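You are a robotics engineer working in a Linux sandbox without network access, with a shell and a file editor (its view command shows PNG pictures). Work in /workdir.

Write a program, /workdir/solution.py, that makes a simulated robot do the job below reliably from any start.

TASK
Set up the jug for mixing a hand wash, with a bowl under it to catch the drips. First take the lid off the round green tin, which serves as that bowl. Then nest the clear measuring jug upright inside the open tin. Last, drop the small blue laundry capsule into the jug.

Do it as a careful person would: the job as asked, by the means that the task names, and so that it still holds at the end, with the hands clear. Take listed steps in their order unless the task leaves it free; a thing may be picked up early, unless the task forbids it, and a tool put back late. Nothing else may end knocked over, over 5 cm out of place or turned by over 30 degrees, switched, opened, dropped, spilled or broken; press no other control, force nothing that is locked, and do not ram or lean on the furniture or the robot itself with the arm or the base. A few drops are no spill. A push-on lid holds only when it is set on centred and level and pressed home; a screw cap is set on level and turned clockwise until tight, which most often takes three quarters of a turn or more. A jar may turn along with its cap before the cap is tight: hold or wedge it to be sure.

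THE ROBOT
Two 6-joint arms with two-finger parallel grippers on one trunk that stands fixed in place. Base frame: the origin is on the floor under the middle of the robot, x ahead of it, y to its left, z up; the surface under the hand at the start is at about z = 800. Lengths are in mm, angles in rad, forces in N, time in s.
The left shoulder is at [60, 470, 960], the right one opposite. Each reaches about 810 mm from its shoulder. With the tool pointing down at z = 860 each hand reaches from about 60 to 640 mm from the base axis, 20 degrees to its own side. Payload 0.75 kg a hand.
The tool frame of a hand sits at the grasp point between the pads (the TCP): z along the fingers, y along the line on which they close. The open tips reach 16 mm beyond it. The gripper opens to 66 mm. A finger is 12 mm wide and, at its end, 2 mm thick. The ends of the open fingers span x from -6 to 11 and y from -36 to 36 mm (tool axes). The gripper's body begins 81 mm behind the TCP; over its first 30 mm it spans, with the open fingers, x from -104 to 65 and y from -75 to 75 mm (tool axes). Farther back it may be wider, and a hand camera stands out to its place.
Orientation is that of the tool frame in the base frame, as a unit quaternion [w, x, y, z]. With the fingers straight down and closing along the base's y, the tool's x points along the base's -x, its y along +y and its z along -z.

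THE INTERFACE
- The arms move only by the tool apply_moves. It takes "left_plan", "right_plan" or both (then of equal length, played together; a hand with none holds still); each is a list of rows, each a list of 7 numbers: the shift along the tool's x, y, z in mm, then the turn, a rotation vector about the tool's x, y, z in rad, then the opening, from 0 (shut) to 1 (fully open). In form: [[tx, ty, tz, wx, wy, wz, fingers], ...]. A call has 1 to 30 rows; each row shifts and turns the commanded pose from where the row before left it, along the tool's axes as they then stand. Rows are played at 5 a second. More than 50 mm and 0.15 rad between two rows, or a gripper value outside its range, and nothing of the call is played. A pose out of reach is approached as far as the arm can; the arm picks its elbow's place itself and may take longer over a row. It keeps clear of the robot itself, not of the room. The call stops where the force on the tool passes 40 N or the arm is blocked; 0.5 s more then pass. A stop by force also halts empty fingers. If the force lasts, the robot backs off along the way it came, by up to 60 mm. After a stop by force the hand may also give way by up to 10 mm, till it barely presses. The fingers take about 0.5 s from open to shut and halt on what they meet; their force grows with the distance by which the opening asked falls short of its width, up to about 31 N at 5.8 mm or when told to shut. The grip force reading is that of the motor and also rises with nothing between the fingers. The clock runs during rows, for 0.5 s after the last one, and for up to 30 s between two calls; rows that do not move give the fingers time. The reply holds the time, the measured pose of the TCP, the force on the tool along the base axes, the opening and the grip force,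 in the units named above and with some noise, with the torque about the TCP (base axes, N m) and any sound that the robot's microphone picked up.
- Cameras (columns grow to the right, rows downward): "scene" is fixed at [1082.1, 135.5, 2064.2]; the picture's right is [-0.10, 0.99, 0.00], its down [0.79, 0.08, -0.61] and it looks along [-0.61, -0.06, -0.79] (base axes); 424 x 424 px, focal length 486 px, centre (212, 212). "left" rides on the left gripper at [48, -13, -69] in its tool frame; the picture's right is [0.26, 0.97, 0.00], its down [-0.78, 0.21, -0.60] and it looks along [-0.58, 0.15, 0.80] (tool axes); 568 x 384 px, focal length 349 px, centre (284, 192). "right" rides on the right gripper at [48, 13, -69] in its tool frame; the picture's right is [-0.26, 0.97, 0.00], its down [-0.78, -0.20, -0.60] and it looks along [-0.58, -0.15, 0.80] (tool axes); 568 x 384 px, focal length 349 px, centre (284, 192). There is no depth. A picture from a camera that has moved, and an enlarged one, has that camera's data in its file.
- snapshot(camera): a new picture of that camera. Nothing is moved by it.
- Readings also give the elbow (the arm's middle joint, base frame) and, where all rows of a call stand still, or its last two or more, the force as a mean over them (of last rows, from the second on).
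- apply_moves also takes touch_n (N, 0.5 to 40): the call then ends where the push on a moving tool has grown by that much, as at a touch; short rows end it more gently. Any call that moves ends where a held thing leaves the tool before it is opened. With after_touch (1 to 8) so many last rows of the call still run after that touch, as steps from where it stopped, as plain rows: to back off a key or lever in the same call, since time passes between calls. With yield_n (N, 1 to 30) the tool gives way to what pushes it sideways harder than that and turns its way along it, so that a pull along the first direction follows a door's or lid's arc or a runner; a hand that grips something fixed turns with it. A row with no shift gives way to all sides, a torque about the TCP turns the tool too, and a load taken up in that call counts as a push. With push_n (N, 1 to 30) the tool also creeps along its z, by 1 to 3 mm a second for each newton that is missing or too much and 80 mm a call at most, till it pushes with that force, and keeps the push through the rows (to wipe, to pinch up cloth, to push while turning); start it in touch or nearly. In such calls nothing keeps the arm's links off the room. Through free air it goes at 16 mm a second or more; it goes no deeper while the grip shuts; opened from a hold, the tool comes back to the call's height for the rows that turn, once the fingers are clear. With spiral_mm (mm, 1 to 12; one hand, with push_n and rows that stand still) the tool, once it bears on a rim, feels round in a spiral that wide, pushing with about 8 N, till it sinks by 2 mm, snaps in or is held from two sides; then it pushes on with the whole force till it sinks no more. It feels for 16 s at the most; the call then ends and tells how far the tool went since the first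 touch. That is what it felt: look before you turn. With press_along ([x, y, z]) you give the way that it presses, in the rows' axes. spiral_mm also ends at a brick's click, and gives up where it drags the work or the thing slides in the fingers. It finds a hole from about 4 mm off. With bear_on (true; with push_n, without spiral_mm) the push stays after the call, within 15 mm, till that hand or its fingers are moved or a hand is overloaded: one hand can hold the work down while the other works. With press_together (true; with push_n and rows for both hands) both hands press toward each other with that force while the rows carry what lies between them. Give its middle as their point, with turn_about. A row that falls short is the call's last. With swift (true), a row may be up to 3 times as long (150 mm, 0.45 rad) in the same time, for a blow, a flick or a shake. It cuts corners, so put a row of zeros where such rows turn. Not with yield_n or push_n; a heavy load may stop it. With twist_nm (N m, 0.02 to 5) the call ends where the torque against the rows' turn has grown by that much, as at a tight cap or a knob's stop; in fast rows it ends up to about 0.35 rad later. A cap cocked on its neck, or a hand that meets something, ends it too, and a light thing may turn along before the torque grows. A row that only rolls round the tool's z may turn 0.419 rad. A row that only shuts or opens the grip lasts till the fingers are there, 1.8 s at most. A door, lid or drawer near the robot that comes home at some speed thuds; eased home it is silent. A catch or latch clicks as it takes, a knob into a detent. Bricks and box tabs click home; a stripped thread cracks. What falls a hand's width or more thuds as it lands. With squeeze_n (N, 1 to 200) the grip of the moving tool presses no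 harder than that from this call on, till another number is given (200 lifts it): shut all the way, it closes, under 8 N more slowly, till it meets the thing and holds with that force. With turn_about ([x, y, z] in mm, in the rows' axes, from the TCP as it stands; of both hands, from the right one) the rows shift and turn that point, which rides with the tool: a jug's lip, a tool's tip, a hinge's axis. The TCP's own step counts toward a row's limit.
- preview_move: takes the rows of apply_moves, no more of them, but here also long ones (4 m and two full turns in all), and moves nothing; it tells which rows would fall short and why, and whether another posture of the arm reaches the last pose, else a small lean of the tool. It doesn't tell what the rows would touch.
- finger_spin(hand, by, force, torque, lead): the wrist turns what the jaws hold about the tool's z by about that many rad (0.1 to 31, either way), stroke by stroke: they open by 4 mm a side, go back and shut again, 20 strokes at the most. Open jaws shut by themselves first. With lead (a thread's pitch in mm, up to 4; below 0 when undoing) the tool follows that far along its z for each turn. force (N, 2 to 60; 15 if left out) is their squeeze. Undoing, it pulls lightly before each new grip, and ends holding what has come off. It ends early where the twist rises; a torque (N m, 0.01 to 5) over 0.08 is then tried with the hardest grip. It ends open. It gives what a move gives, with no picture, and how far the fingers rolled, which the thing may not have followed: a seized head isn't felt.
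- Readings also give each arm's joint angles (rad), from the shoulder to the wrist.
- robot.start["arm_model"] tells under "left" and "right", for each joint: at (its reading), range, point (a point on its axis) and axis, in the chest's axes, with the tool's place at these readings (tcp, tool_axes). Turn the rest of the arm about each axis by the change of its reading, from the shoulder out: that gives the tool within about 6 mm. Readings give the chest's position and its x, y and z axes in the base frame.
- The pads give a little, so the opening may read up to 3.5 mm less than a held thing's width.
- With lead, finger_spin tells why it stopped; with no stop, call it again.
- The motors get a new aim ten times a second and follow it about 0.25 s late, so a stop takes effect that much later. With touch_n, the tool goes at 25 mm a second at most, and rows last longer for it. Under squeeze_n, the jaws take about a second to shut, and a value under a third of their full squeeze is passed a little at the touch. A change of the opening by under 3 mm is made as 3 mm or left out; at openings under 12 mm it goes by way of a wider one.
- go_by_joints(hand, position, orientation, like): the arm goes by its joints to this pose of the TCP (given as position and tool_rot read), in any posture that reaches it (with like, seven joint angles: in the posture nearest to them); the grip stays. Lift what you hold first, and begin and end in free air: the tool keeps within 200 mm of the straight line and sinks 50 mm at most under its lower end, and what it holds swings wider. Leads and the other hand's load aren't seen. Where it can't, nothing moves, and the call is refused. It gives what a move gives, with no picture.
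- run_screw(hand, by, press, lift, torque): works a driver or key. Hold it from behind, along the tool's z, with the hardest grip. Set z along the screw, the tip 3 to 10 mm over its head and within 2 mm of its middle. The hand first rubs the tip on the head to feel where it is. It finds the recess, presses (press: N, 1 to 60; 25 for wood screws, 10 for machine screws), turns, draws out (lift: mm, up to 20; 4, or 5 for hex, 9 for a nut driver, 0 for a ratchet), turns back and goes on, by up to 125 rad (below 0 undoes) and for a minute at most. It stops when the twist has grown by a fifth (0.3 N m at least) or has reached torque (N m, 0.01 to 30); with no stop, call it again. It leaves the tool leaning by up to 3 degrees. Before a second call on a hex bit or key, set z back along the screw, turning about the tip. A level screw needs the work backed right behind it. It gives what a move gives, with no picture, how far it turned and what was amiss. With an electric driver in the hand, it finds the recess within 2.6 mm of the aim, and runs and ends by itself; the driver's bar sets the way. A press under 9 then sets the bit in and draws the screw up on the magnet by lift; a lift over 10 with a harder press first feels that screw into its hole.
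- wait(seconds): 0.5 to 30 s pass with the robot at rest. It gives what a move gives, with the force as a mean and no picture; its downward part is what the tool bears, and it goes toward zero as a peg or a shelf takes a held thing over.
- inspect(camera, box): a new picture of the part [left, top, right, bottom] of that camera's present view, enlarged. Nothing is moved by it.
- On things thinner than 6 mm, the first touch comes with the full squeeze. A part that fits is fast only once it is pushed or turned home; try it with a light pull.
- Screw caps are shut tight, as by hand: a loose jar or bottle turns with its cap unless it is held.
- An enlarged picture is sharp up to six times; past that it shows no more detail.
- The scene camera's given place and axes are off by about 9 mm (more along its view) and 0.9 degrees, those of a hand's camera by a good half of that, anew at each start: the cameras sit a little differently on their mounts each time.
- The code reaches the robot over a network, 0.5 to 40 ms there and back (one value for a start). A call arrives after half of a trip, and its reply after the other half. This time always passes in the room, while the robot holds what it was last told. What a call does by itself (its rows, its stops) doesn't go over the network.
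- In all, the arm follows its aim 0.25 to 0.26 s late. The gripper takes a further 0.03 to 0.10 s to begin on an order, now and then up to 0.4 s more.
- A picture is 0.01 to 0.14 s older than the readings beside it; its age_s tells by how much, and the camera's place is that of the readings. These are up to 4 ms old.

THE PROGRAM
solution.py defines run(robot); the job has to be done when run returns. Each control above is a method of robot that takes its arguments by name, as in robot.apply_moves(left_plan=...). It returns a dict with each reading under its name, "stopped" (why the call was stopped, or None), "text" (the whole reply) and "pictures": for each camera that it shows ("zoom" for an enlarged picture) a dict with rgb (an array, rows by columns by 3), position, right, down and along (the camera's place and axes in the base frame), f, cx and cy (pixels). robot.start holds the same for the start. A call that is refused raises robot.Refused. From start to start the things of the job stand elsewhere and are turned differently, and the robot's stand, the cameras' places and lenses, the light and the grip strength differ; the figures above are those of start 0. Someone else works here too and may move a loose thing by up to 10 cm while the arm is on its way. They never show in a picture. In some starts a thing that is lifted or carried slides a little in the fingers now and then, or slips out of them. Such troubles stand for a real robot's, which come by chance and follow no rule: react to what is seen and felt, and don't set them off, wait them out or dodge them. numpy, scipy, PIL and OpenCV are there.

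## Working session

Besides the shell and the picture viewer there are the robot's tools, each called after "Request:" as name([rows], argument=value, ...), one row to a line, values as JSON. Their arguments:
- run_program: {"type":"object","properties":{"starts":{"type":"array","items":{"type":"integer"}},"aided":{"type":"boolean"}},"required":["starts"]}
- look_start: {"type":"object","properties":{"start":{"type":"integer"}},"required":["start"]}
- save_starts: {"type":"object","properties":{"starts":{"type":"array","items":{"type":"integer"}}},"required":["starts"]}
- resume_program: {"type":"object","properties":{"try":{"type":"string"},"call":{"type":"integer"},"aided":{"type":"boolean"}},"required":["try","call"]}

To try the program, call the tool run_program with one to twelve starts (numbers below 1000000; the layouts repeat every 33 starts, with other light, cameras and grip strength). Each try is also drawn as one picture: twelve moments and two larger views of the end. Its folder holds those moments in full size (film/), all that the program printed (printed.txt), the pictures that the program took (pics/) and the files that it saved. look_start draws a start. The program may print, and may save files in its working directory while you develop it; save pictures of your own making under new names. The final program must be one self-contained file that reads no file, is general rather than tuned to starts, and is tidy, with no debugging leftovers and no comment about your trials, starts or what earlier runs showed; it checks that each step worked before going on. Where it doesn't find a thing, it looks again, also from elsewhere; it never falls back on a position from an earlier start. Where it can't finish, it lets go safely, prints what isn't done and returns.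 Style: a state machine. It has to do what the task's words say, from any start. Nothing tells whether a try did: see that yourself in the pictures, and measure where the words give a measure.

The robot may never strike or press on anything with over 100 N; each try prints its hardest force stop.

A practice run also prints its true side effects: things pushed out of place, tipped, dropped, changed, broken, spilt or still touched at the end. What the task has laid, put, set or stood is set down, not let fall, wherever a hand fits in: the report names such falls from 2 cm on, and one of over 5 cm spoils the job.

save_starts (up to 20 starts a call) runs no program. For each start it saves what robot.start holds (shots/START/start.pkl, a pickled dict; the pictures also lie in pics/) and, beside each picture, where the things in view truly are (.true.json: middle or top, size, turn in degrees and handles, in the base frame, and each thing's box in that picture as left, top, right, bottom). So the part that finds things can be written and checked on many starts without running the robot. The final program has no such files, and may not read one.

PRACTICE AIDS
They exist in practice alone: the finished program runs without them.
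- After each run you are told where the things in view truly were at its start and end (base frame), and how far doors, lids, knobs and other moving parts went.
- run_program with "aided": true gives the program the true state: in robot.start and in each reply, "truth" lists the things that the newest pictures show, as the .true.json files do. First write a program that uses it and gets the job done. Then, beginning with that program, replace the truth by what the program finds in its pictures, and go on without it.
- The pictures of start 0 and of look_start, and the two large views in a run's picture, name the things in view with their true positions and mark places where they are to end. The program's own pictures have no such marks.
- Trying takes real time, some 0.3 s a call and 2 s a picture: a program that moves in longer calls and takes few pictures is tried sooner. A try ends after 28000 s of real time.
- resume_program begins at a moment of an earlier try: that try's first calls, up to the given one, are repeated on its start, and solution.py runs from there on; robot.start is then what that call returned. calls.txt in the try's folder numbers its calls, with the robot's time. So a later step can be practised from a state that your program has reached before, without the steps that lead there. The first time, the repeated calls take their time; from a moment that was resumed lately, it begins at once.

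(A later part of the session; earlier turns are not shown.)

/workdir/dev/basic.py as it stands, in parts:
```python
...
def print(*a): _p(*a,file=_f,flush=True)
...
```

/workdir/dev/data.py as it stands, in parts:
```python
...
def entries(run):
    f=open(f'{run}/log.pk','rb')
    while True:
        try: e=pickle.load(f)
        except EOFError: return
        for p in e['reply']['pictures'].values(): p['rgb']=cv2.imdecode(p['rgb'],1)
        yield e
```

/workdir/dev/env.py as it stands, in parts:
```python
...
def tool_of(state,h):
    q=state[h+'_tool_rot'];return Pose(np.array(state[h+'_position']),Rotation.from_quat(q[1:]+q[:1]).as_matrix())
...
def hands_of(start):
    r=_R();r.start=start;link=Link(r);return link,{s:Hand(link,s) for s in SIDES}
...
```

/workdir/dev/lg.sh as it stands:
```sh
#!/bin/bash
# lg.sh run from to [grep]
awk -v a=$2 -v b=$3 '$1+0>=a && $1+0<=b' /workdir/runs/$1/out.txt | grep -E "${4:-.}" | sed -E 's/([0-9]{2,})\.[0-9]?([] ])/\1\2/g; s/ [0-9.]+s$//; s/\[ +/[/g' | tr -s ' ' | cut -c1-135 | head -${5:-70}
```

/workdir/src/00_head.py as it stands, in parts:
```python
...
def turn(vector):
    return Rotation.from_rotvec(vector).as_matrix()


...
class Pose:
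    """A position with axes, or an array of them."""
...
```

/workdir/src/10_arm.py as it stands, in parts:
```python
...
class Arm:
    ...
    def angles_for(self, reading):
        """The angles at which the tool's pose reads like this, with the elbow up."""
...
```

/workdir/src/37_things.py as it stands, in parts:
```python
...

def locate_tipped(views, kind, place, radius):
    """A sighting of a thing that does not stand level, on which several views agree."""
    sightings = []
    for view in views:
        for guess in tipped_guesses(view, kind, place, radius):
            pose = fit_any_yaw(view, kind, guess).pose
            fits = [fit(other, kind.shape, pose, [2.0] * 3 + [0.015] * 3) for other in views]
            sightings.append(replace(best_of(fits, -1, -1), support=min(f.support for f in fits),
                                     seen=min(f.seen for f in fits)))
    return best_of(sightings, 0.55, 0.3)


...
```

```bash
cd /workdir; for s in 165 167 173 178 182 184 194 197 189 193; do echo == $s; dev/lg.sh 022_start$s 0 999 'locate_tipped|PRINT|PLAN put_aside jug' 34 | sed -E 's/locate_tipped/T/; s/ yaw -?[0-9]+//; s/ q \[.*//; s/stopped in row.*: the/../' | cut -c1-100; done
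```

```text
== 165
76 PRINT NEST_JUG: injected drop
89 #34 T jug1 ok 0.71/0.92 [362 -316 834] tilt 42 err [0.5 -1.5 -1.8]
93 PLAN put_aside jug right cost 0.2 lean -0.60 az -96 goal [330 -180 800]
== 167
64 PRINT NEST_JUG: the jug is no longer where it was
91 PRINT NEST_JUG: injected drop
104 #44 T jug1 ok 0.59/0.82 [354 -110 862 ] tilt 1.3 err [-1.8 1.4 1. ]
108 PLAN put_aside jug right cost 0.1 lean -0.20 az -94 goal [300 -10 800]
197 PRINT DROP_CAPSULE: the right arm stopped: .. held thing left the tool; the commanded pose is no
== 173
74 PRINT NEST_JUG: injected drop
87 #34 T jug1 NO 0.48/0.77 [384 -269 789] tilt 11 err [25 -298 9.1]
95 #36 T jug1 NO 0.41/1.00 [385 -291 784] tilt 24 err [28 -312 6.9]
104 #38 T jug1 NO 0.36/0.76 [534 414 852] tilt 78 err [190 478 30]
112 #40 T jug1 NO 0.56/0.09 [522 -394 838] tilt 64 err [114 -416 25]
118 #42 T jug1 NO 0.19/0.27 [596 -290 891] tilt 48 err [298 -330 85]
125 #44 T jug1 NO 0.32/0.36 [394 1.3 883] tilt 23 err [42 35 97 ]
133 #46 T jug1 NO 0.00/0.00 [516 34 879] tilt 13 err [196 26 100]
141 #49 T jug1 ok 0.57/1.00 [475 -455 835] tilt 68 err [63 -485 5.8]
167 PRINT SURVEY: the right arm stopped: .. force on the tool passed its limit at 40 N (the readings
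195 PRINT DROP_CAPSULE: the hand does not settle over the capsule
208 #95 T jug1 NO 0.37/1.00 [431 -239 854] tilt 73 err [42 -302 19]
217 #97 T jug1 ok 0.58/0.31 [475 595 872] tilt 99 err [196 602 -1.1]
220 PRINT NEST_JUG: the jug is out of reach
232 #107 T jug1 NO 0.39/0.83 [522 434 869] tilt 86 err [180 502 15]
240 #109 T jug1 NO 0.30/0.72 [338 -368 858] tilt 89 err [20 -306 6.1]
248 #111 T jug1 NO 0.48/0.51 [500 599 895] tilt 96 err [224 600 26]
254 #113 T jug1 NO 0.40/0.91 [544 422 837] tilt 77 err [184 483 17 ]
260 #115 T jug1 NO 0.54/0.25 [301 606 905] tilt 101 err [28 613 55]
266 #117 T jug1 NO 0.31/0.59 [561 342 878] tilt 99 err [288 332 32]
272 #119 T jug1 NO 0.35/0.82 [267 391 927] tilt 84 err [-71 316 100 ]
278 #121 T jug1 NO 0.36/0.89 [509 -44 849] tilt 85 err [162 23 -5.3]
284 #123 T jug1 ok 0.78/0.96 [332 -69 843] tilt 92 err [-13 -1.2 -13]
289 PLAN put_aside jug left cost 6.1 lean 0.86 az -42 goal [330 -70 800]
339 PRINT NEST_JUG: the jug is no longer where it was
380 PRINT NEST_JUG: the hand does not settle over the jug
413 PRINT NEST_JUG: the hand does not settle over the jug
431 PRINT NEST_JUG: the jug is no longer where it was
479 PRINT NEST_JUG: the tin is not under the jug
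504 PRINT NEST_JUG: the jug is no longer where it was
508 PRINT Not done: nest the jug in the tin.
508 PRINT Not done: drop the capsule into the jug.
== 178
76 PRINT NEST_JUG: injected drop
90 #34 T jug1 NO 0.47/0.55 [380 -311 785] tilt 18 err [-33 -344 7.5]
98 #36 T jug1 NO 0.41/0.93 [403 -221 910] tilt 95 err [-19 -322 68]
104 #38 T jug1 NO 0.53/0.52 [668 -597 883] tilt 96 err [289 -561 25]
110 #40 T jug1 NO 0.44/0.93 [412 -254 786] tilt 26 err [3.7 -301 8.9]
116 #42 T jug1 ok 0.80/0.74 [403 -39 835] tilt 83 err [3.9 -1.1 -10]
120 PLAN put_aside jug left cost 3.7 lean 0.82 az -43 goal [360 0. 800]
126 PRINT RELAY: the jug is no longer where it was
141 #54 T jug1 ok 0.81/0.94 [398 -37 844] tilt 86 err [1.6 0.7 -6.3]
147 PLAN put_aside jug left cost 4.6 lean 0.94 az -33 goal [400 -10 800]
153 PRINT RELAY: the jug is no longer where it was
167 #66 T jug1 ok 0.80/0.94 [399 -37 844 ] tilt 86 err [1.6 0.7 -6.6]
173 PLAN put_aside jug left cost 4.6 lean 0.94 az -33 goal [400 -10 800]
== 182
74 PRINT NEST_JUG: injected drop
87 #34 T jug1 NO 0.44/0.69 [350 -321 785] tilt 2.2 err [99 -296 17]
95 #36 T jug1 NO 0.33/0.89 [508 -94 870] tilt 88 err [273 18 22]
101 #38 T jug1 NO 0.30/0.78 [544 -202 857] tilt 63 err [293 -232 37]
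107 #40 T jug1 NO 0.41/0.96 [389 -335 780] tilt 16 err [133 -277 11]
113 #42 T jug1 ok 0.72/0.79 [275 -105 860] tilt 87 err [-3.9 1. 10]
117 PLAN put_aside jug left cost 3.5 lean 0.88 az 53 goal [340 40 800]
134 PRINT RELAY: the hand does not settle over the jug
152 #59 T jug1 ok 0.77/0.94 [273 -106 860] tilt 86 err [-2.9 1.4 10]
158 PLAN put_aside jug left cost 3.7 lean 0.87 az 63 goal [320 20 800]
175 PRINT RELAY: the hand does not settle over the jug
195 #76 T jug1 ok 0.69/0.93 [271 -108 865] tilt 87 err [-3.5 -0.1 15]
204 PLAN put_aside jug left cost 3.7 lean 0.88 az 63 goal [320 20 800]
209 PRINT RELAY: the jug is no longer where it was
214 PRINT SURVEY: the left arm stopped: .. force on the tool passed its limit at 46 N (the readings 
226 #87 T jug1 ok 0.71/0.56 [298 -15 850] tilt 85 err [5. 12 3.2]
230 PLAN put_aside jug left cost 3.8 lean 0.81 az 33 goal [320 20 800]
243 PRINT RELAY: the jug is no longer where it was
261 #102 T jug1 ok 0.85/0.94 [293 -23 856] tilt 87 err [1.9 4.4 6.6]
267 PLAN put_aside jug left cost 4.2 lean 0.85 az -103 goal [320 50 800]
398 PRINT DROP_CAPSULE: the capsule is not in the fingers
== 184
76 PRINT NEST_JUG: injected drop
90 #34 T jug1 ok 0.79/0.76 [351 -111 847] tilt 86 err [-5.4 4.7 -2.4]
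94 PLAN put_aside jug left cost 4.5 lean 0.87 az 43 goal [340 -90 800]
== 194
75 PRINT NEST_JUG: injected drop
88 #34 T jug1 ok 0.56/0.90 [367 -143 860] tilt 1.4 err [2.8 1.3 -0.9]
92 PLAN put_aside jug right cost 0.1 lean -0.20 az 75 goal [340 -10 800]
== 197
72 PRINT NEST_JUG: injected drop
85 #34 T jug1 NO 0.33/0.84 [299 -312 780] tilt 0.6 err [78 -251 -0.9]
93 #36 T jug1 NO 0.39/0.73 [251 -342 886] tilt 79 err [98 -267 40]
102 #38 T jug1 ok 0.76/0.50 [380 609 872] tilt 93 err [89 663 25]
114 PLAN put_aside jug left cost 6.4 lean 0.56 az -86 goal [340 -130 800]
119 PRINT RELAY: the jug is no longer where it was
131 #57 T lid1 ok 0.90/0.63 [353 -498 797] tilt 0.8 err [1.7 4.7 -2.4]
143 #59 T jug1 NO 0.34/0.68 [298 645 793 ] tilt 81 err [91 763 -55]
154 #61 T jug1 NO 0.40/1.00 [272 -355 811] tilt 80 err [61 -236 -33 ]
162 #63 T jug1 NO 0.54/1.00 [320 -257 829] tilt 59 err [131 -257 25]
174 #65 T jug1 ok 0.58/0.35 [362 600 911] tilt 103 err [77 647 28]
203 PRINT OPEN_TIN: the hand does not settle over the lid
212 #78 T lid1 NO 0.95/0.22 [361 -501 803] tilt 1.5 err [9.2 2. 3.5]
221 #81 T lid1 NO 0.90/0.15 [355 -504 817] tilt 8.2 err [2. 0.6 17]
227 #84 T lid1 NO 0.84/0.16 [337 -275 833] tilt 41 err [-4.1 222 29 ]
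233 #87 T lid1 NO 0.91/0.13 [345 -392 904] tilt 47 err [5.7 107 99 ]
273 PRINT SURVEY: the tin is nowhere to be seen
314 PRINT SURVEY: the tin is nowhere to be seen
355 PRINT SURVEY: the tin is nowhere to be seen
396 PRINT SURVEY: the tin is nowhere to be seen
398 PRINT Not done: take the lid off the tin.
398 PRINT Not done: nest the jug in the tin.
398 PRINT Not done: drop the capsule into the jug.
== 189
36 PRINT OPEN_TIN: injected drop
45 #13 T lid1 ok 0.72/1.00 [430 -284 858] tilt 14 err [0.8 -2.1 5.1]
== 193
39 PRINT OPEN_TIN: injected drop
48 #13 T lid1 ok 0.86/1.00 [417 -152 841] tilt 29 err [1.6 3. 4.3]
```

```bash
cd /workdir && dev/lg.sh 022_start173 140 176 . 30; echo; dev/lg.sh 022_start182 204 216 . 20; echo; dev/lg.sh 022_start197 114 131 . 24;  dev/lg.sh 022_start197 186 216 'fly|PLAN|move' 14
```

```text
140 !! ['right hand out of reach, approached as far as the arm can: row 3 (row 3: joint 5 at its end (1 is at the shoulder); short by 4
140 fly r [233 -476 1140] miss [-26 -137 29] q [-1.6 -0.1 2. 1.3 2.2 0.8]
141 #49 locate_tipped jug1 ok 0.57/1.00 [475 -455 835] tilt 68 yaw 159 err [63 -485 5.8]
143 !! ['right hand out of reach, approached as far as the arm can: row 1 (row 1: the arm is stretched; short by 31 mm and 0.035 rad)']
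143 fly r [482 -132 1055] miss [88 -550 275] q [-0.8 1. 0.1 1.7 1.4 2.1]
144 #50 locate capsule0 NO 0.05/0.09 [544 -147 798] tilt 0.0 yaw 8 err [45 -32 -1.3]
144 #51 locate capsule0 NO 0.05/0.16 [545 -142 799 ] tilt 0.0 yaw 172 err [46 -27 -1. ]
144 #52 locate capsule0 NO 0.05/0.16 [547 -151 807 ] tilt 0.0 yaw 172 err [48 -36 7. ]
145 !! ['right hand out of reach, approached as far as the arm can: row 1 (row 1: the arm is stretched; short by 13 mm and 0.035 rad)']
146 fly r [510 -110 1056] miss [63 -580 269] q [-0.8 0.8 0.3 1.7 1.4 2. ]
147 #53 locate capsule0 NONE
147 #54 locate capsule0 NONE
147 #55 locate capsule0 NONE
148 !! ['right hand out of reach, approached as far as the arm can: row 2 (row 2: the arm is stretched; short by 38 mm and 0.105 rad)']
149 fly r [512 -99 1056] miss [58 -618 282] q [-0.8 0.9 0.1 1.7 1.3 2.1]
150 #56 locate capsule0 NONE
150 #57 locate capsule0 NONE
150 #58 locate capsule0 NONE
151 !! ['right hand out of reach, approached as far as the arm can: row 1 (row 1: the arm is stretched; short by 23 mm and 0.052 rad)']
152 !! ['right hand out of reach, approached as far as the arm can: row 1 (row 1: the arm is stretched; short by 9.0 mm and 0.035 rad)'
152 fly r [334 -97 1056] miss [228 -620 296] q [-0.8 0.9 0. 1.7 1.3 2.1]
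153 #59 locate capsule0 NONE
153 #60 locate capsule0 NONE
153 #61 locate capsule0 NONE
154 fly r [512 -289 1056] miss [36 -507 44] q [-0.9 0.8 1.1 1.7 1.3 1.7]
155 #62 locate capsule0 NO 0.01/0.16 [589 -399 823 ] tilt 0.0 yaw 172 err [90 -284 23 ]
155 #63 locate capsule0 NO 0.01/0.31 [603 -345 799 ] tilt 0.0 yaw 157 err [104 -230 -1. ]
155 #64 locate capsule0 NO 0.01/0.16 [595 -394 791 ] tilt 0.0 yaw 8 err [96 -279 -9. ]
156 !! ['the right wrist leant on something, up to 10 N', 'heard: thud, thud']
157 fly r [280 -500 1150 ] miss [-12 -132 -73] q [-1.3 0.1 1.9 1.1 1.9 0. ]

204 STATE RELAY t=512
204 PLAN put_aside jug left cost 3.7 lean 0.88 az 63 goal [320 20 800] q [-1.5 0.6 1.9 2.1 0.5 -2.1] offs [0. 0. 0.]
205 fly r [280 -499 1150] miss [0.5 1. 2.4] q [-0.2 -0.2 1.5 0.1 1.9 -0.2]
206 !! ['left hand out of reach, approached as far as the arm can: row 17 (row 17: joint 2 at its end (1 is at the shoulder); short by 
207 !! ['left hand out of reach, approached as far as the arm can: row 1 (row 1: joint 2 at its end (1 is at the shoulder); short by 6.
207 fly l [150 63 857] miss [-198 -380 147 ] q [-1.8 1.4 0.2 1.9 0.3 -1.5]
208 grip 44 44 [-48 -316 1002]
209 #80 track jug1 NO 0.00/0.00 [271 -108 865] tilt 87 yaw 121 err [-3.5 -0.1 15]
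209 PRINT RELAY: the jug is no longer where it was
209 STATE RECOVER t=524
210 grip 56 55 [-48 -316 1002]
211 !! ['left hand out of reach, approached as far as the arm can: row 3 (row 3: joint 2 at its end (1 is at the shoulder); short by 8.
212 grip 66 65 [-49 -317 994]
212 STATE SURVEY t=529
213 !! ['left hand out of reach, approached as far as the arm can: row 1 (row 1: joint 2 at its end (1 is at the shoulder); short by 11
214 !! ['stopped in row 19 (left hand): the force on the tool passed its limit at 46 N (the readings are from after the stop); the comm
214 PRINT SURVEY: the left arm stopped: stopped in row 19 (left hand): the force on the tool passed its limit at 46 N (the readings are
214 STATE RECOVER t=534
214 STATE SURVEY t=534
216 fly l [280 500 1150] miss [0.8 -1.4 0.5] q [0.1 -0.2 1.5 -0. 1.9 0.2]

114 #51 locate capsule0 ok 0.93/0.38 [485 -95 788] tilt 0.2 yaw 31 err [0.4 11 -11]
114 #52 locate capsule0 ok 0.85/0.34 [487 -100 795] tilt 0.2 yaw 140 err [2.9 6.3 -4.3]
114 #53 locate capsule0 NONE
114 STATE NEST_JUG t=245
114 STATE RELAY t=245
114 PLAN put_aside jug left cost 6.4 lean 0.56 az -86 goal [340 -130 800] q [1.4 0.2 2.5 -1.1 1.3 1.8] offs [0. 0. 0.]
115 !! ['right hand out of reach, approached as far as the arm can: row 1 (row 1: joint 6 at its end (1 is at the shoulder); short by 3
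116 !! ['right hand out of reach, approached as far as the arm can: row 1 (row 1: the arm is stretched; short by 7.0 mm and 0.052 rad)'
116 fly r [280 -500 1150] miss [275 6.6 15] q [-0.1 0.8 0.1 0.2 2. -3. ]
117 !! ["left hand out of reach, approached as far as the arm can: row 19 (row 19: the arm would meet the robot's body; short by 5.0 mm
117 fly l [173 565 901] miss [-1.5 2.8 7.3] q [1.8 0.2 2.5 -0.7 1.5 1.9]
118 grip 44 44 [172 567 908]
119 #54 track jug1 NO 0.19/0.85 [379 618 876] tilt 97 yaw 45 err [87 667 25]
119 PRINT RELAY: the jug is no longer where it was
119 STATE RECOVER t=257
120 grip 56 56 [172 568 908 ]
122 grip 66 65 [172 568 991]
122 STATE SURVEY t=263
123 fly l [280 499 1150] miss [-2.4 -1. 8.1] q [0.1 -0.2 1.4 -0. 1.9 0.1]
124 !! ['right hand out of reach, approached as far as the arm can: row 1 (row 1: joint 6 at its end (1 is at the shoulder); short by 9
125 fly r [356 -494 1046] miss [236 -47 48] q [-0.1 0.6 0.7 -0. 1.5 -2.4]
126 #55 locate lid46 NO 0.12/0.70 [414 -404 837] tilt 1.9 yaw 0 err [62 98 37]
126 #56 locate lid0 NO 0.17/0.63 [360 -397 799] tilt 1.8 yaw -0 err [8.2 105 -0.5]
127 !! ['right hand out of reach, approached as far as the arm can: row 6 (row 6: joint 6 at its end (1 is at the shoulder); short by 6
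187 move r [353 -496 868] miss [137 -146 18] F [-18 9.8 0. ] gap 56 str 572
190 move r [353 -493 867 ] miss [135 -152 17] F [-4.2 2.1 3.5] gap 56 str 570
193 move r [353 -491 865 ] miss [134 -154 17] F [-20 10 0.8] gap 56 str 567
196 move r [352 -487 863] miss [133 -160 15] F [-21 10 -0.4] gap 56 str 564
199 move r [353 -486 863] miss [131 -162 14] F [-20 12 -0.3] gap 56 str 562
202 move r [352 -485 862] miss [131 -162 15] F [-18 10 1.2] gap 56 str 564
207 fly r [356 -474 1046] miss [144 -230 -133] q [-0.5 1.3 0.1 -0. 2.2 -1.6]
209 fly r [351 -474 1069] miss [148 -229 -158] q [-0.5 1.3 0.1 -0. 2.2 -1.6]
211 fly r [238 -470 1040] miss [260 -235 -129] q [-0.5 1.3 0.1 -0.1 2.2 -1.6]
214 fly r [280 -500 1150] miss [127 -223 -234] q [-0.6 0.8 1. -0. 1.8 -1.4]
216 fly r [362 -490 1046] miss [105 -256 -15] q [-0.7 1. 0.2 0.4 2.2 -1.2]
```

```bash
cd /workdir && dev/lg.sh 022_start173 110 140 'fly r|!!' 12; echo; dev/lg.sh 022_start197 85 115 'fly r|!!' 12; grep -l "out of reach, appr" runs/0[12]*/out.txt; cd dev; python3 - <<'E'
from env import *
np.set_printoptions(precision=2)
for run,side,ns in (('022_start182','left',(203,205,206,207)),):
    for e in entries('/workdir/runs/'+run):
        if e['n']==0: print(e['reply']['arm_model'][side]['range']); link,H=hands_of(e['reply']); print(H[side].limits.T)
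        if e['n'] in ns: print(e['n'],e['state'][side+'_joint angles'],[l for l in e['reply']['text'].split('\n') if 'reach' in l])
        if e['n']>max(ns): break
E
```

```text
111 !! ['right hand out of reach, approached as far as the arm can: row 1 (row 1: the arm is stretched; short by 5.0 mm and 0.035 rad)'
111 fly r [229 -350 1129] miss [300 -200 155 ] q [-0.2 0.6 0.1 0.1 1.8 -1.4]
113 !! ['right hand out of reach, approached as far as the arm can: row 2 (row 2: the arm is stretched; short by 29 mm and 0.14 rad)']
113 fly r [505 -283 1056] miss [32 -246 231] q [-0.2 0.6 0. 0.1 1.8 -1.5]
115 fly r [505 -285 1159 ] miss [-43 -292 190] q [-0.4 0.2 0.5 0.2 1.6 -2. ]
117 fly r [398 -328 1129] miss [2.8 -179 148] q [-0.6 -0. 1.2 1. 1.6 -0.1]
119 !! ['right hand out of reach, approached as far as the arm can: row 18 (row 18: the arm is stretched; short by 11 mm and 0.017 rad)
119 fly r [334 -95 1056] miss [102 -285 400] q [-0.3 0.5 0. 1.3 1.6 1.7]
121 fly r [334 -97 1159 ] miss [32 -322 342] q [-0.5 0.2 0.3 1.4 1.6 2. ]
123 fly r [280 -500 1150 ] miss [-68 -54 3.8] q [-1.5 -0.4 1.9 0.9 2.1 -0.3]
128 !! ['right hand out of reach, approached as far as the arm can: row 1 (row 1: the arm is stretched; short by 10 mm and 0.0 rad)']
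128 fly r [494 -114 1055] miss [21 -429 398] q [-0.6 0.6 0. 1.3 1.4 2. ]

86 fly r [280 -500 1150] miss [0.4 -0.1 2.6] q [-0.1 -0.2 1.4 0. 1.9 -0.2]
88 !! ['right hand out of reach, approached as far as the arm can: row 8 (row 8: joint 5 at its end (1 is at the shoulder); short by 19
88 fly r [362 -280 1045] miss [1.6 -51 85] q [0.4 0.4 0.9 0.1 2.2 -0.1]
90 !! ['right hand out of reach, approached as far as the arm can: row 2 (row 2: joint 5 at its end (1 is at the shoulder); short by 11
90 fly r [387 -275 1148] miss [-18 -91 1.1] q [0.3 0.3 0.9 0.1 2.2 -0. ]
92 fly r [282 -329 1120] miss [115 -146 -1.4] q [-0. 0.1 1.3 0. 1.6 -2. ]
94 !! ['right hand out of reach, approached as far as the arm can: row 10 (row 10: the arm is stretched; short by 4.0 mm and 0.0 rad)']
94 fly r [280 -500 1150] miss [273 27 28] q [-0.1 0.8 0.1 0.1 2. -2.1]
97 fly r [280 -500 1150] miss [272 29 29] q [-0.1 0.8 0.1 0.1 2. -2.1]
100 fly r [280 -500 1150] miss [270 27 27] q [-0.1 0.8 0.1 0.1 2. -2.1]
104 !! ['right hand out of reach, approached as far as the arm can: row 8 (row 8: joint 6 at its end (1 is at the shoulder); short by 3
105 !! ['right hand out of reach, approached as far as the arm can: row 1 (row 1: joint 6 at its end (1 is at the shoulder); short by 2
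runs/022_start173/out.txt
runs/022_start182/out.txt
runs/022_start197/out.txt
[[-3.05433, 3.05433], [-1.81514, 1.22173], [0.0, 0.0], [0.03491, 3.10669], [-3.05433, 3.05433], [-1.8326, 2.19911], [-3.05433, 3.05433]]
[[-3.05 -1.62  0.03 -3.05  0.15 -3.05]
 [ 3.05  1.42  3.11  3.05  2.2   3.05]]
203 [1.199, -0.136, 0.0, 2.168, -0.161, 0.087, 0.579] []
205 [1.197, -0.138, 0.0, 2.171, -0.159, 0.087, 0.578] []
206 [1.787, 1.227, 0.0, 0.384, -1.895, 0.342, 1.489] ['left hand out of reach, approached as far as the arm can: row 17 (row 17: joint 2 at its end (1 is at the shoulder); short by 18.0 mm and 0.087 rad)']
207 [1.787, 1.234, 0.0, 0.379, -1.902, 0.342, 1.494] ['left hand out of reach, approached as far as the arm can: row 1 (row 1: joint 2 at its end (1 is at the shoulder); short by 6.0 mm and 0.0 rad)']
```

```bash
cd /workdir && dev/lg.sh 022_start173 84 110 'fly r|!!' 12; cd dev; python3 - <<'E'
from env import *
np.set_printoptions(precision=2)
for run,side,ns in (('022_start197','right',(88,)),('022_start182','left',(206,))):
    prev=None
    for e in entries('/workdir/runs/'+run):
        if e['n']==0: link,H=hands_of(e['reply']); h=H[side]
        if e['n'] in ns:
            p=tool_of(prev,side);Q=[h.angles_for(p)]
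            for r in e['args'][side+'_plan']:
                p=p@Pose(np.array(r[:3]),turn(np.array(r[3:6])));Q.append(h.angles_for(p))
            print(np.array(Q)[::2],e['state'][side+'_joint angles'])
        prev=e['state']
        if e['n']>max(ns): break
E
```

```text
84 fly r [366 -247 1159 ] miss [-0.6 -0.1 3. ] q [0.4 0.3 1. 0.5 1.8 1.4]
86 fly r [266 -318 1129] miss [-0.5 -1.9 2.7] q [0.3 -0.2 1.6 0.4 1.7 0.4]
88 fly r [280 -500 1150 ] miss [-0.6 0.1 2.6] q [-0.1 -0.2 1.5 -0. 1.9 -0.1]
90 !! ['right hand out of reach, approached as far as the arm can: row 8 (row 8: joint 5 at its end (1 is at the shoulder); short by 7.
90 fly r [399 -283 1056 ] miss [-6.6 -39 85] q [0.3 0.5 0.8 0.2 2.2 0.3]
92 !! ['right hand out of reach, approached as far as the arm can: row 2 (row 2: joint 5 at its end (1 is at the shoulder); short by 37
92 fly r [422 -276 1159 ] miss [-22 -60 -12] q [0.3 0.5 0.8 0.2 2.2 0.4]
94 fly r [313 -330 1129] miss [82 -124 -13] q [0. 0.2 1.2 0.1 1.9 -1.2]
96 fly r [280 -500 1150 ] miss [243 -77 -2.4] q [-0.2 0.6 0.5 0. 1.8 -1.1]
99 !! ['right hand out of reach, approached as far as the arm can: row 2 (row 2: the arm is stretched; short by 5.0 mm and 0.017 rad)']
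99 fly r [280 -500 1150 ] miss [260 -48 26] q [-0.2 0.8 0.1 0. 2.1 -1.2]
102 !! ['right hand out of reach, approached as far as the arm can: row 1 (row 1: the arm is stretched; short by 10 mm and 0.07 rad)']
[[-0.14 -0.19  1.45  0.01  1.91 -0.15]
 [-0.06 -0.08  1.36  0.03  1.96 -0.14]
 [ 0.1   0.09  1.2   0.06  2.05 -0.12]
 [ 0.26  0.27  1.04  0.09  2.14 -0.1 ]
 [ 0.42  0.45  0.88  0.12  2.23 -0.08]
 [ 0.5   0.54  0.8   0.14  2.27 -0.07]
 [ 0.5   0.5   0.92  0.13  2.18 -0.09]
 [ 0.5   0.48  1.07  0.12  2.04 -0.1 ]] [0.379, 0.188, 0.0, 1.138, 0.094, 2.187, -0.077]
[[-1.2   0.06  1.97  0.15  0.09 -0.57]
 [-1.45  0.3   1.76  1.13  0.37 -1.5 ]
 [-1.62  0.6   1.43  1.08  0.66 -1.36]
 [-1.73  0.96  0.92  0.99  0.97 -1.09]
 [-1.78  1.21  0.5   1.01  1.05 -0.92]
 [-1.78  1.24  0.47  1.19  0.83 -1.04]
 [-1.78  1.28  0.43  1.41  0.64 -1.19]
 [-1.79  1.32  0.37  1.68  0.47 -1.39]
 [-1.79  1.45  0.16  1.86  0.34 -1.47]
 [-1.8   1.57  0.01  2.11  0.27 -1.57]
 [-1.81  1.63  0.01  2.53  0.35 -1.82]
 [-1.81  1.66  0.01  2.76  0.4  -1.96]
 [-1.8   1.67  0.01  2.82  0.41 -2.02]
 [-1.77  1.7   0.01  2.9   0.43 -2.1 ]] [1.787, 1.227, 0.0, 0.384, -1.895, 0.342, 1.489]
```

```bash
cd /workdir; dev/lg.sh 022_start182 117 135 'fly l|!!|move|track' 16; dev/lg.sh 022_start182 170 204 'fly l|!!|move' 12; python3 dev/dbg.py 3 420 '022_start182:46,47,49' '022_start178:46,47,58' ; sed -n 1,20p dev/dbg.py
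```

```text
120 !! ["left hand out of reach, approached as far as the arm can: row 4 (row 4: the arm would meet the robot's body; short by 7.0 mm a
120 fly l [149 62 853] miss [-0.9 -1.4 9.8] q [-1.6 0.4 2.2 2.1 0.6 -2.2]
122 #46 track jug1 ok 0.54/0.80 [263 -97 856] tilt 88 yaw 126 err [-13 10 5. ]
123 !! ["left hand out of reach, approached as far as the arm can: row 3 (row 3: the arm would meet the robot's body; short by 5.0 mm a
123 move l [148 54 841 ] miss [-0.8 2. 16] F [0.1 10 7.8] gap 43 str 281
124 #47 track jug1 ok 0.48/0.74 [262 -96 855] tilt 88 yaw 125 err [-14 11 3.2]
125 !! ["left hand out of reach, approached as far as the arm can: row 2 (row 2: the arm would meet the robot's body; short by 5.0 mm a
125 move l [147 54 838 ] miss [0.4 1.2 19] F [-0.1 9.1 8. ] gap 43 str 281
126 #48 track jug1 ok 0.50/0.74 [262 -95 855] tilt 88 yaw 126 err [-14 11 3. ]
127 !! ["left hand out of reach, approached as far as the arm can: row 2 (row 2: the arm would meet the robot's body; short by 3.0 mm a
127 move l [147 55 838] miss [0.8 0.3 19] F [0.4 8.1 7.8] gap 43 str 281
128 #49 track jug1 ok 0.49/0.75 [262 -96 855] tilt 88 yaw 122 err [-13 11 2.9]
129 !! ["left hand out of reach, approached as far as the arm can: row 2 (row 2: the arm would meet the robot's body; short by 4.0 mm a
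129 move l [148 55 834] miss [-0.8 -0.2 23] F [0.2 7.7 8.3] gap 44 str 282
130 #50 track jug1 ok 0.49/0.79 [263 -96 855] tilt 88 yaw 119 err [-12 10 2.7]
131 move l [150 54 832] miss [-2.9 -0.4 26] F [0.7 5.5 7.9] gap 44 str 282
170 move l [149 53 854] miss [-3.9 -6. 29] F [-0.3 7.3 7.1] gap 44 str 277
172 move l [146 52 852] miss [4.9 5.9 20] F [0.6 0.1 -8.8] gap 44 str 277
174 move l [148 54 848] miss [3.4 1.6 34] F [1.5 4.5 -1. ] gap 44 str 278
177 !! ['left hand out of reach, approached as far as the arm can: row 4 (row 4: joint 6 at its end (1 is at the shoulder); short by 13
179 !! ['left hand out of reach, approached as far as the arm can: row 1 (row 1: joint 6 at its end (1 is at the shoulder); short by 13
179 fly l [280 500 1150] miss [-152 -451 -204] q [-1.4 0.1 2.1 2.8 0.1 -3. ]
182 !! ['left hand out of reach, approached as far as the arm can: row 8 (row 8: joint 4 at its end (1 is at the shoulder); short by 8.
183 !! ['left hand out of reach, approached as far as the arm can: row 5 (row 5: joint 6 at its end (1 is at the shoulder); short by 36
183 fly l [280 500 1150] miss [-266 -576 -108] q [-1.7 0.5 1.9 3. 0.9 -3.1]
186 !! ["left hand out of reach, approached as far as the arm can: row 12 (row 12: the arm would meet the robot's body; short by 35 mm 
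187 !! ["left hand out of reach, approached as far as the arm can: row 20 (row 20: the arm can't take that pose from this posture; shor
187 fly l [280 500 1150] miss [-50 -456 -122] q [-1.2 0.1 2. 0.4 0.1 -0.8]
import sys,glob,cv2,numpy as np
sys.path.insert(0,'/workdir/dev');from data import sheet
# usage: dbg.py cols width run:ids ...   (ids like 3,5-9)
ims=[]
for a in sys.argv[3:]:
    run,ids=a.split(':');d=sorted(glob.glob('/workdir/runs/'+run))[-1]
    for t in ids.split(','):
        lo,_,hi=t.partition('-')
        for i in range(int(lo),int(hi or lo)+1):
            im=cv2.imread(f'{d}/dbg/{i:03d}.jpg')
            if im is not None: ims.append(im[...,::-1])
sheet(ims,int(sys.argv[1]),int(sys.argv[2]))
```

View /workdir/v/a.png

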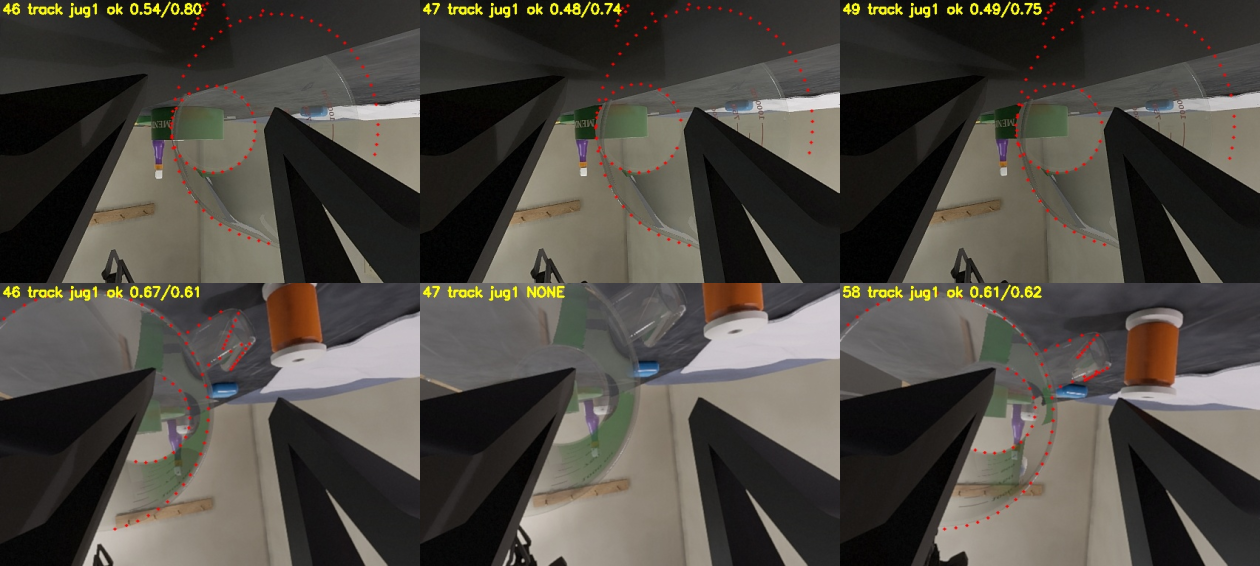

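```bash
cd /workdir && grep -h "PLAN put_aside jug" runs/022_start1{65,73,78,82,84}/out.txt | sed -E 's/.*jug //; s/goal.*q/q/; s/offs.*//' | tr -s ' '; cat runs/01[89]*/out.txt | grep PLAN | sed -E 's/.* q \[ *//; s/\].*//' | awk '{a=$4<0?-$4:$4; if(a>m)m=a; if(n==""||$5<n)n=$5} END{print "max q4",m,"min q5",n}'; dev/lg.sh 022_start184 94 126 'move|track|grip|!!|fly l' 30
```

```text
right cost 0.2 lean -0.60 az -96 q [-0.1 0.4 1.7 0.7 1.5 0.3] 
left cost 6.1 lean 0.86 az -42 q [-0.8 0.6 1.9 -2.2 0.4 2.8] 
left cost 3.7 lean 0.82 az -43 q [-0.7 0.6 1.7 -1.7 0.4 2.5] 
left cost 4.6 lean 0.94 az -33 q [-0.6 0.7 1.7 -1.7 0.6 2.3] 
left cost 4.6 lean 0.94 az -33 q [-0.6 0.7 1.7 -1.7 0.6 2.3] 
left cost 3.5 lean 0.88 az 53 q [-1.5 0.6 1.9 2. 0.5 -2.1] 
left cost 3.7 lean 0.87 az 63 q [-1.5 0.6 1.9 2. 0.5 -2.1] 
left cost 3.7 lean 0.88 az 63 q [-1.5 0.6 1.9 2.1 0.5 -2.1] 
left cost 3.8 lean 0.81 az 33 q [-1.5 0.5 2.1 2. 0.6 -2.1] 
left cost 4.2 lean 0.85 az -103 q [-0.8 0.5 2.2 -2.3 0.6 2.3] 
left cost 4.5 lean 0.87 az 43 q [-0.9 0.6 1.7 -1.5 0.6 1.7] 
max q4 0.9 min q5 0.4
97 fly l [284 82 875] miss [1.8 -0.6 4.5] q [-0.7 0.5 2. -1.6 0.7 1.9]
98 grip 44 43 [286 82 878]
99 #38 track jug1 ok 0.61/0.92 [335 -122 841] tilt 84 yaw 153 err [-18 -5.8 -5.9]
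100 move l [273 51 871] miss [1. 0.5 0. ] F [-8.8 11 4.3] gap 43 str 356
101 #39 track jug1 ok 0.79/0.86 [330 -122 842] tilt 84 yaw 152 err [-20 -4.6 -5.3]
102 move l [276 8. 869] miss [0.6 0.5 0.6] F [-9.4 13 2.3] gap 43 str 396
103 #40 track jug1 ok 0.79/0.50 [331 -122 842] tilt 85 yaw 152 err [-19 -4.6 -5.7]
104 move l [279 -1.6 868] miss [-0.8 -1. 0.6] F [-10 12 3. ] gap 43 str 406
105 #41 track jug1 ok 0.81/0.42 [332 -122 842 ] tilt 84 yaw 152 err [-18 -4.8 -6. ]
106 grip 0.0 6.2 [277 -3.8 868]
107 move l [277 -3.8 886] miss [-1. 1.5 -9. ] F [-2.2 0.1 -11] gap 6.2 str 410
110 #42 track_held jug1 ok 0.93/0.45 [328 -95 889] tilt 6.4 yaw 40 err [3.1 -2.8 3.1]
111 move l [344 -32 936] miss [-0.5 1.8 -2.9] F [1.1 -6.5 5.1] gap 6.2 str 533
115 grip 34 34 [344 -32 933]
117 grip 66 66 [344 -32 1008]
119 fly l [280 500 1150] miss [-0.4 -0.3 2.4] q [0.1 -0.2 1.5 0.1 1.9 0. ]
123 #46 track tin0 ok 0.82/1.00 [369 -261 797] tilt 0.5 yaw -0 err [-0.5 4.8 -2.6]
```

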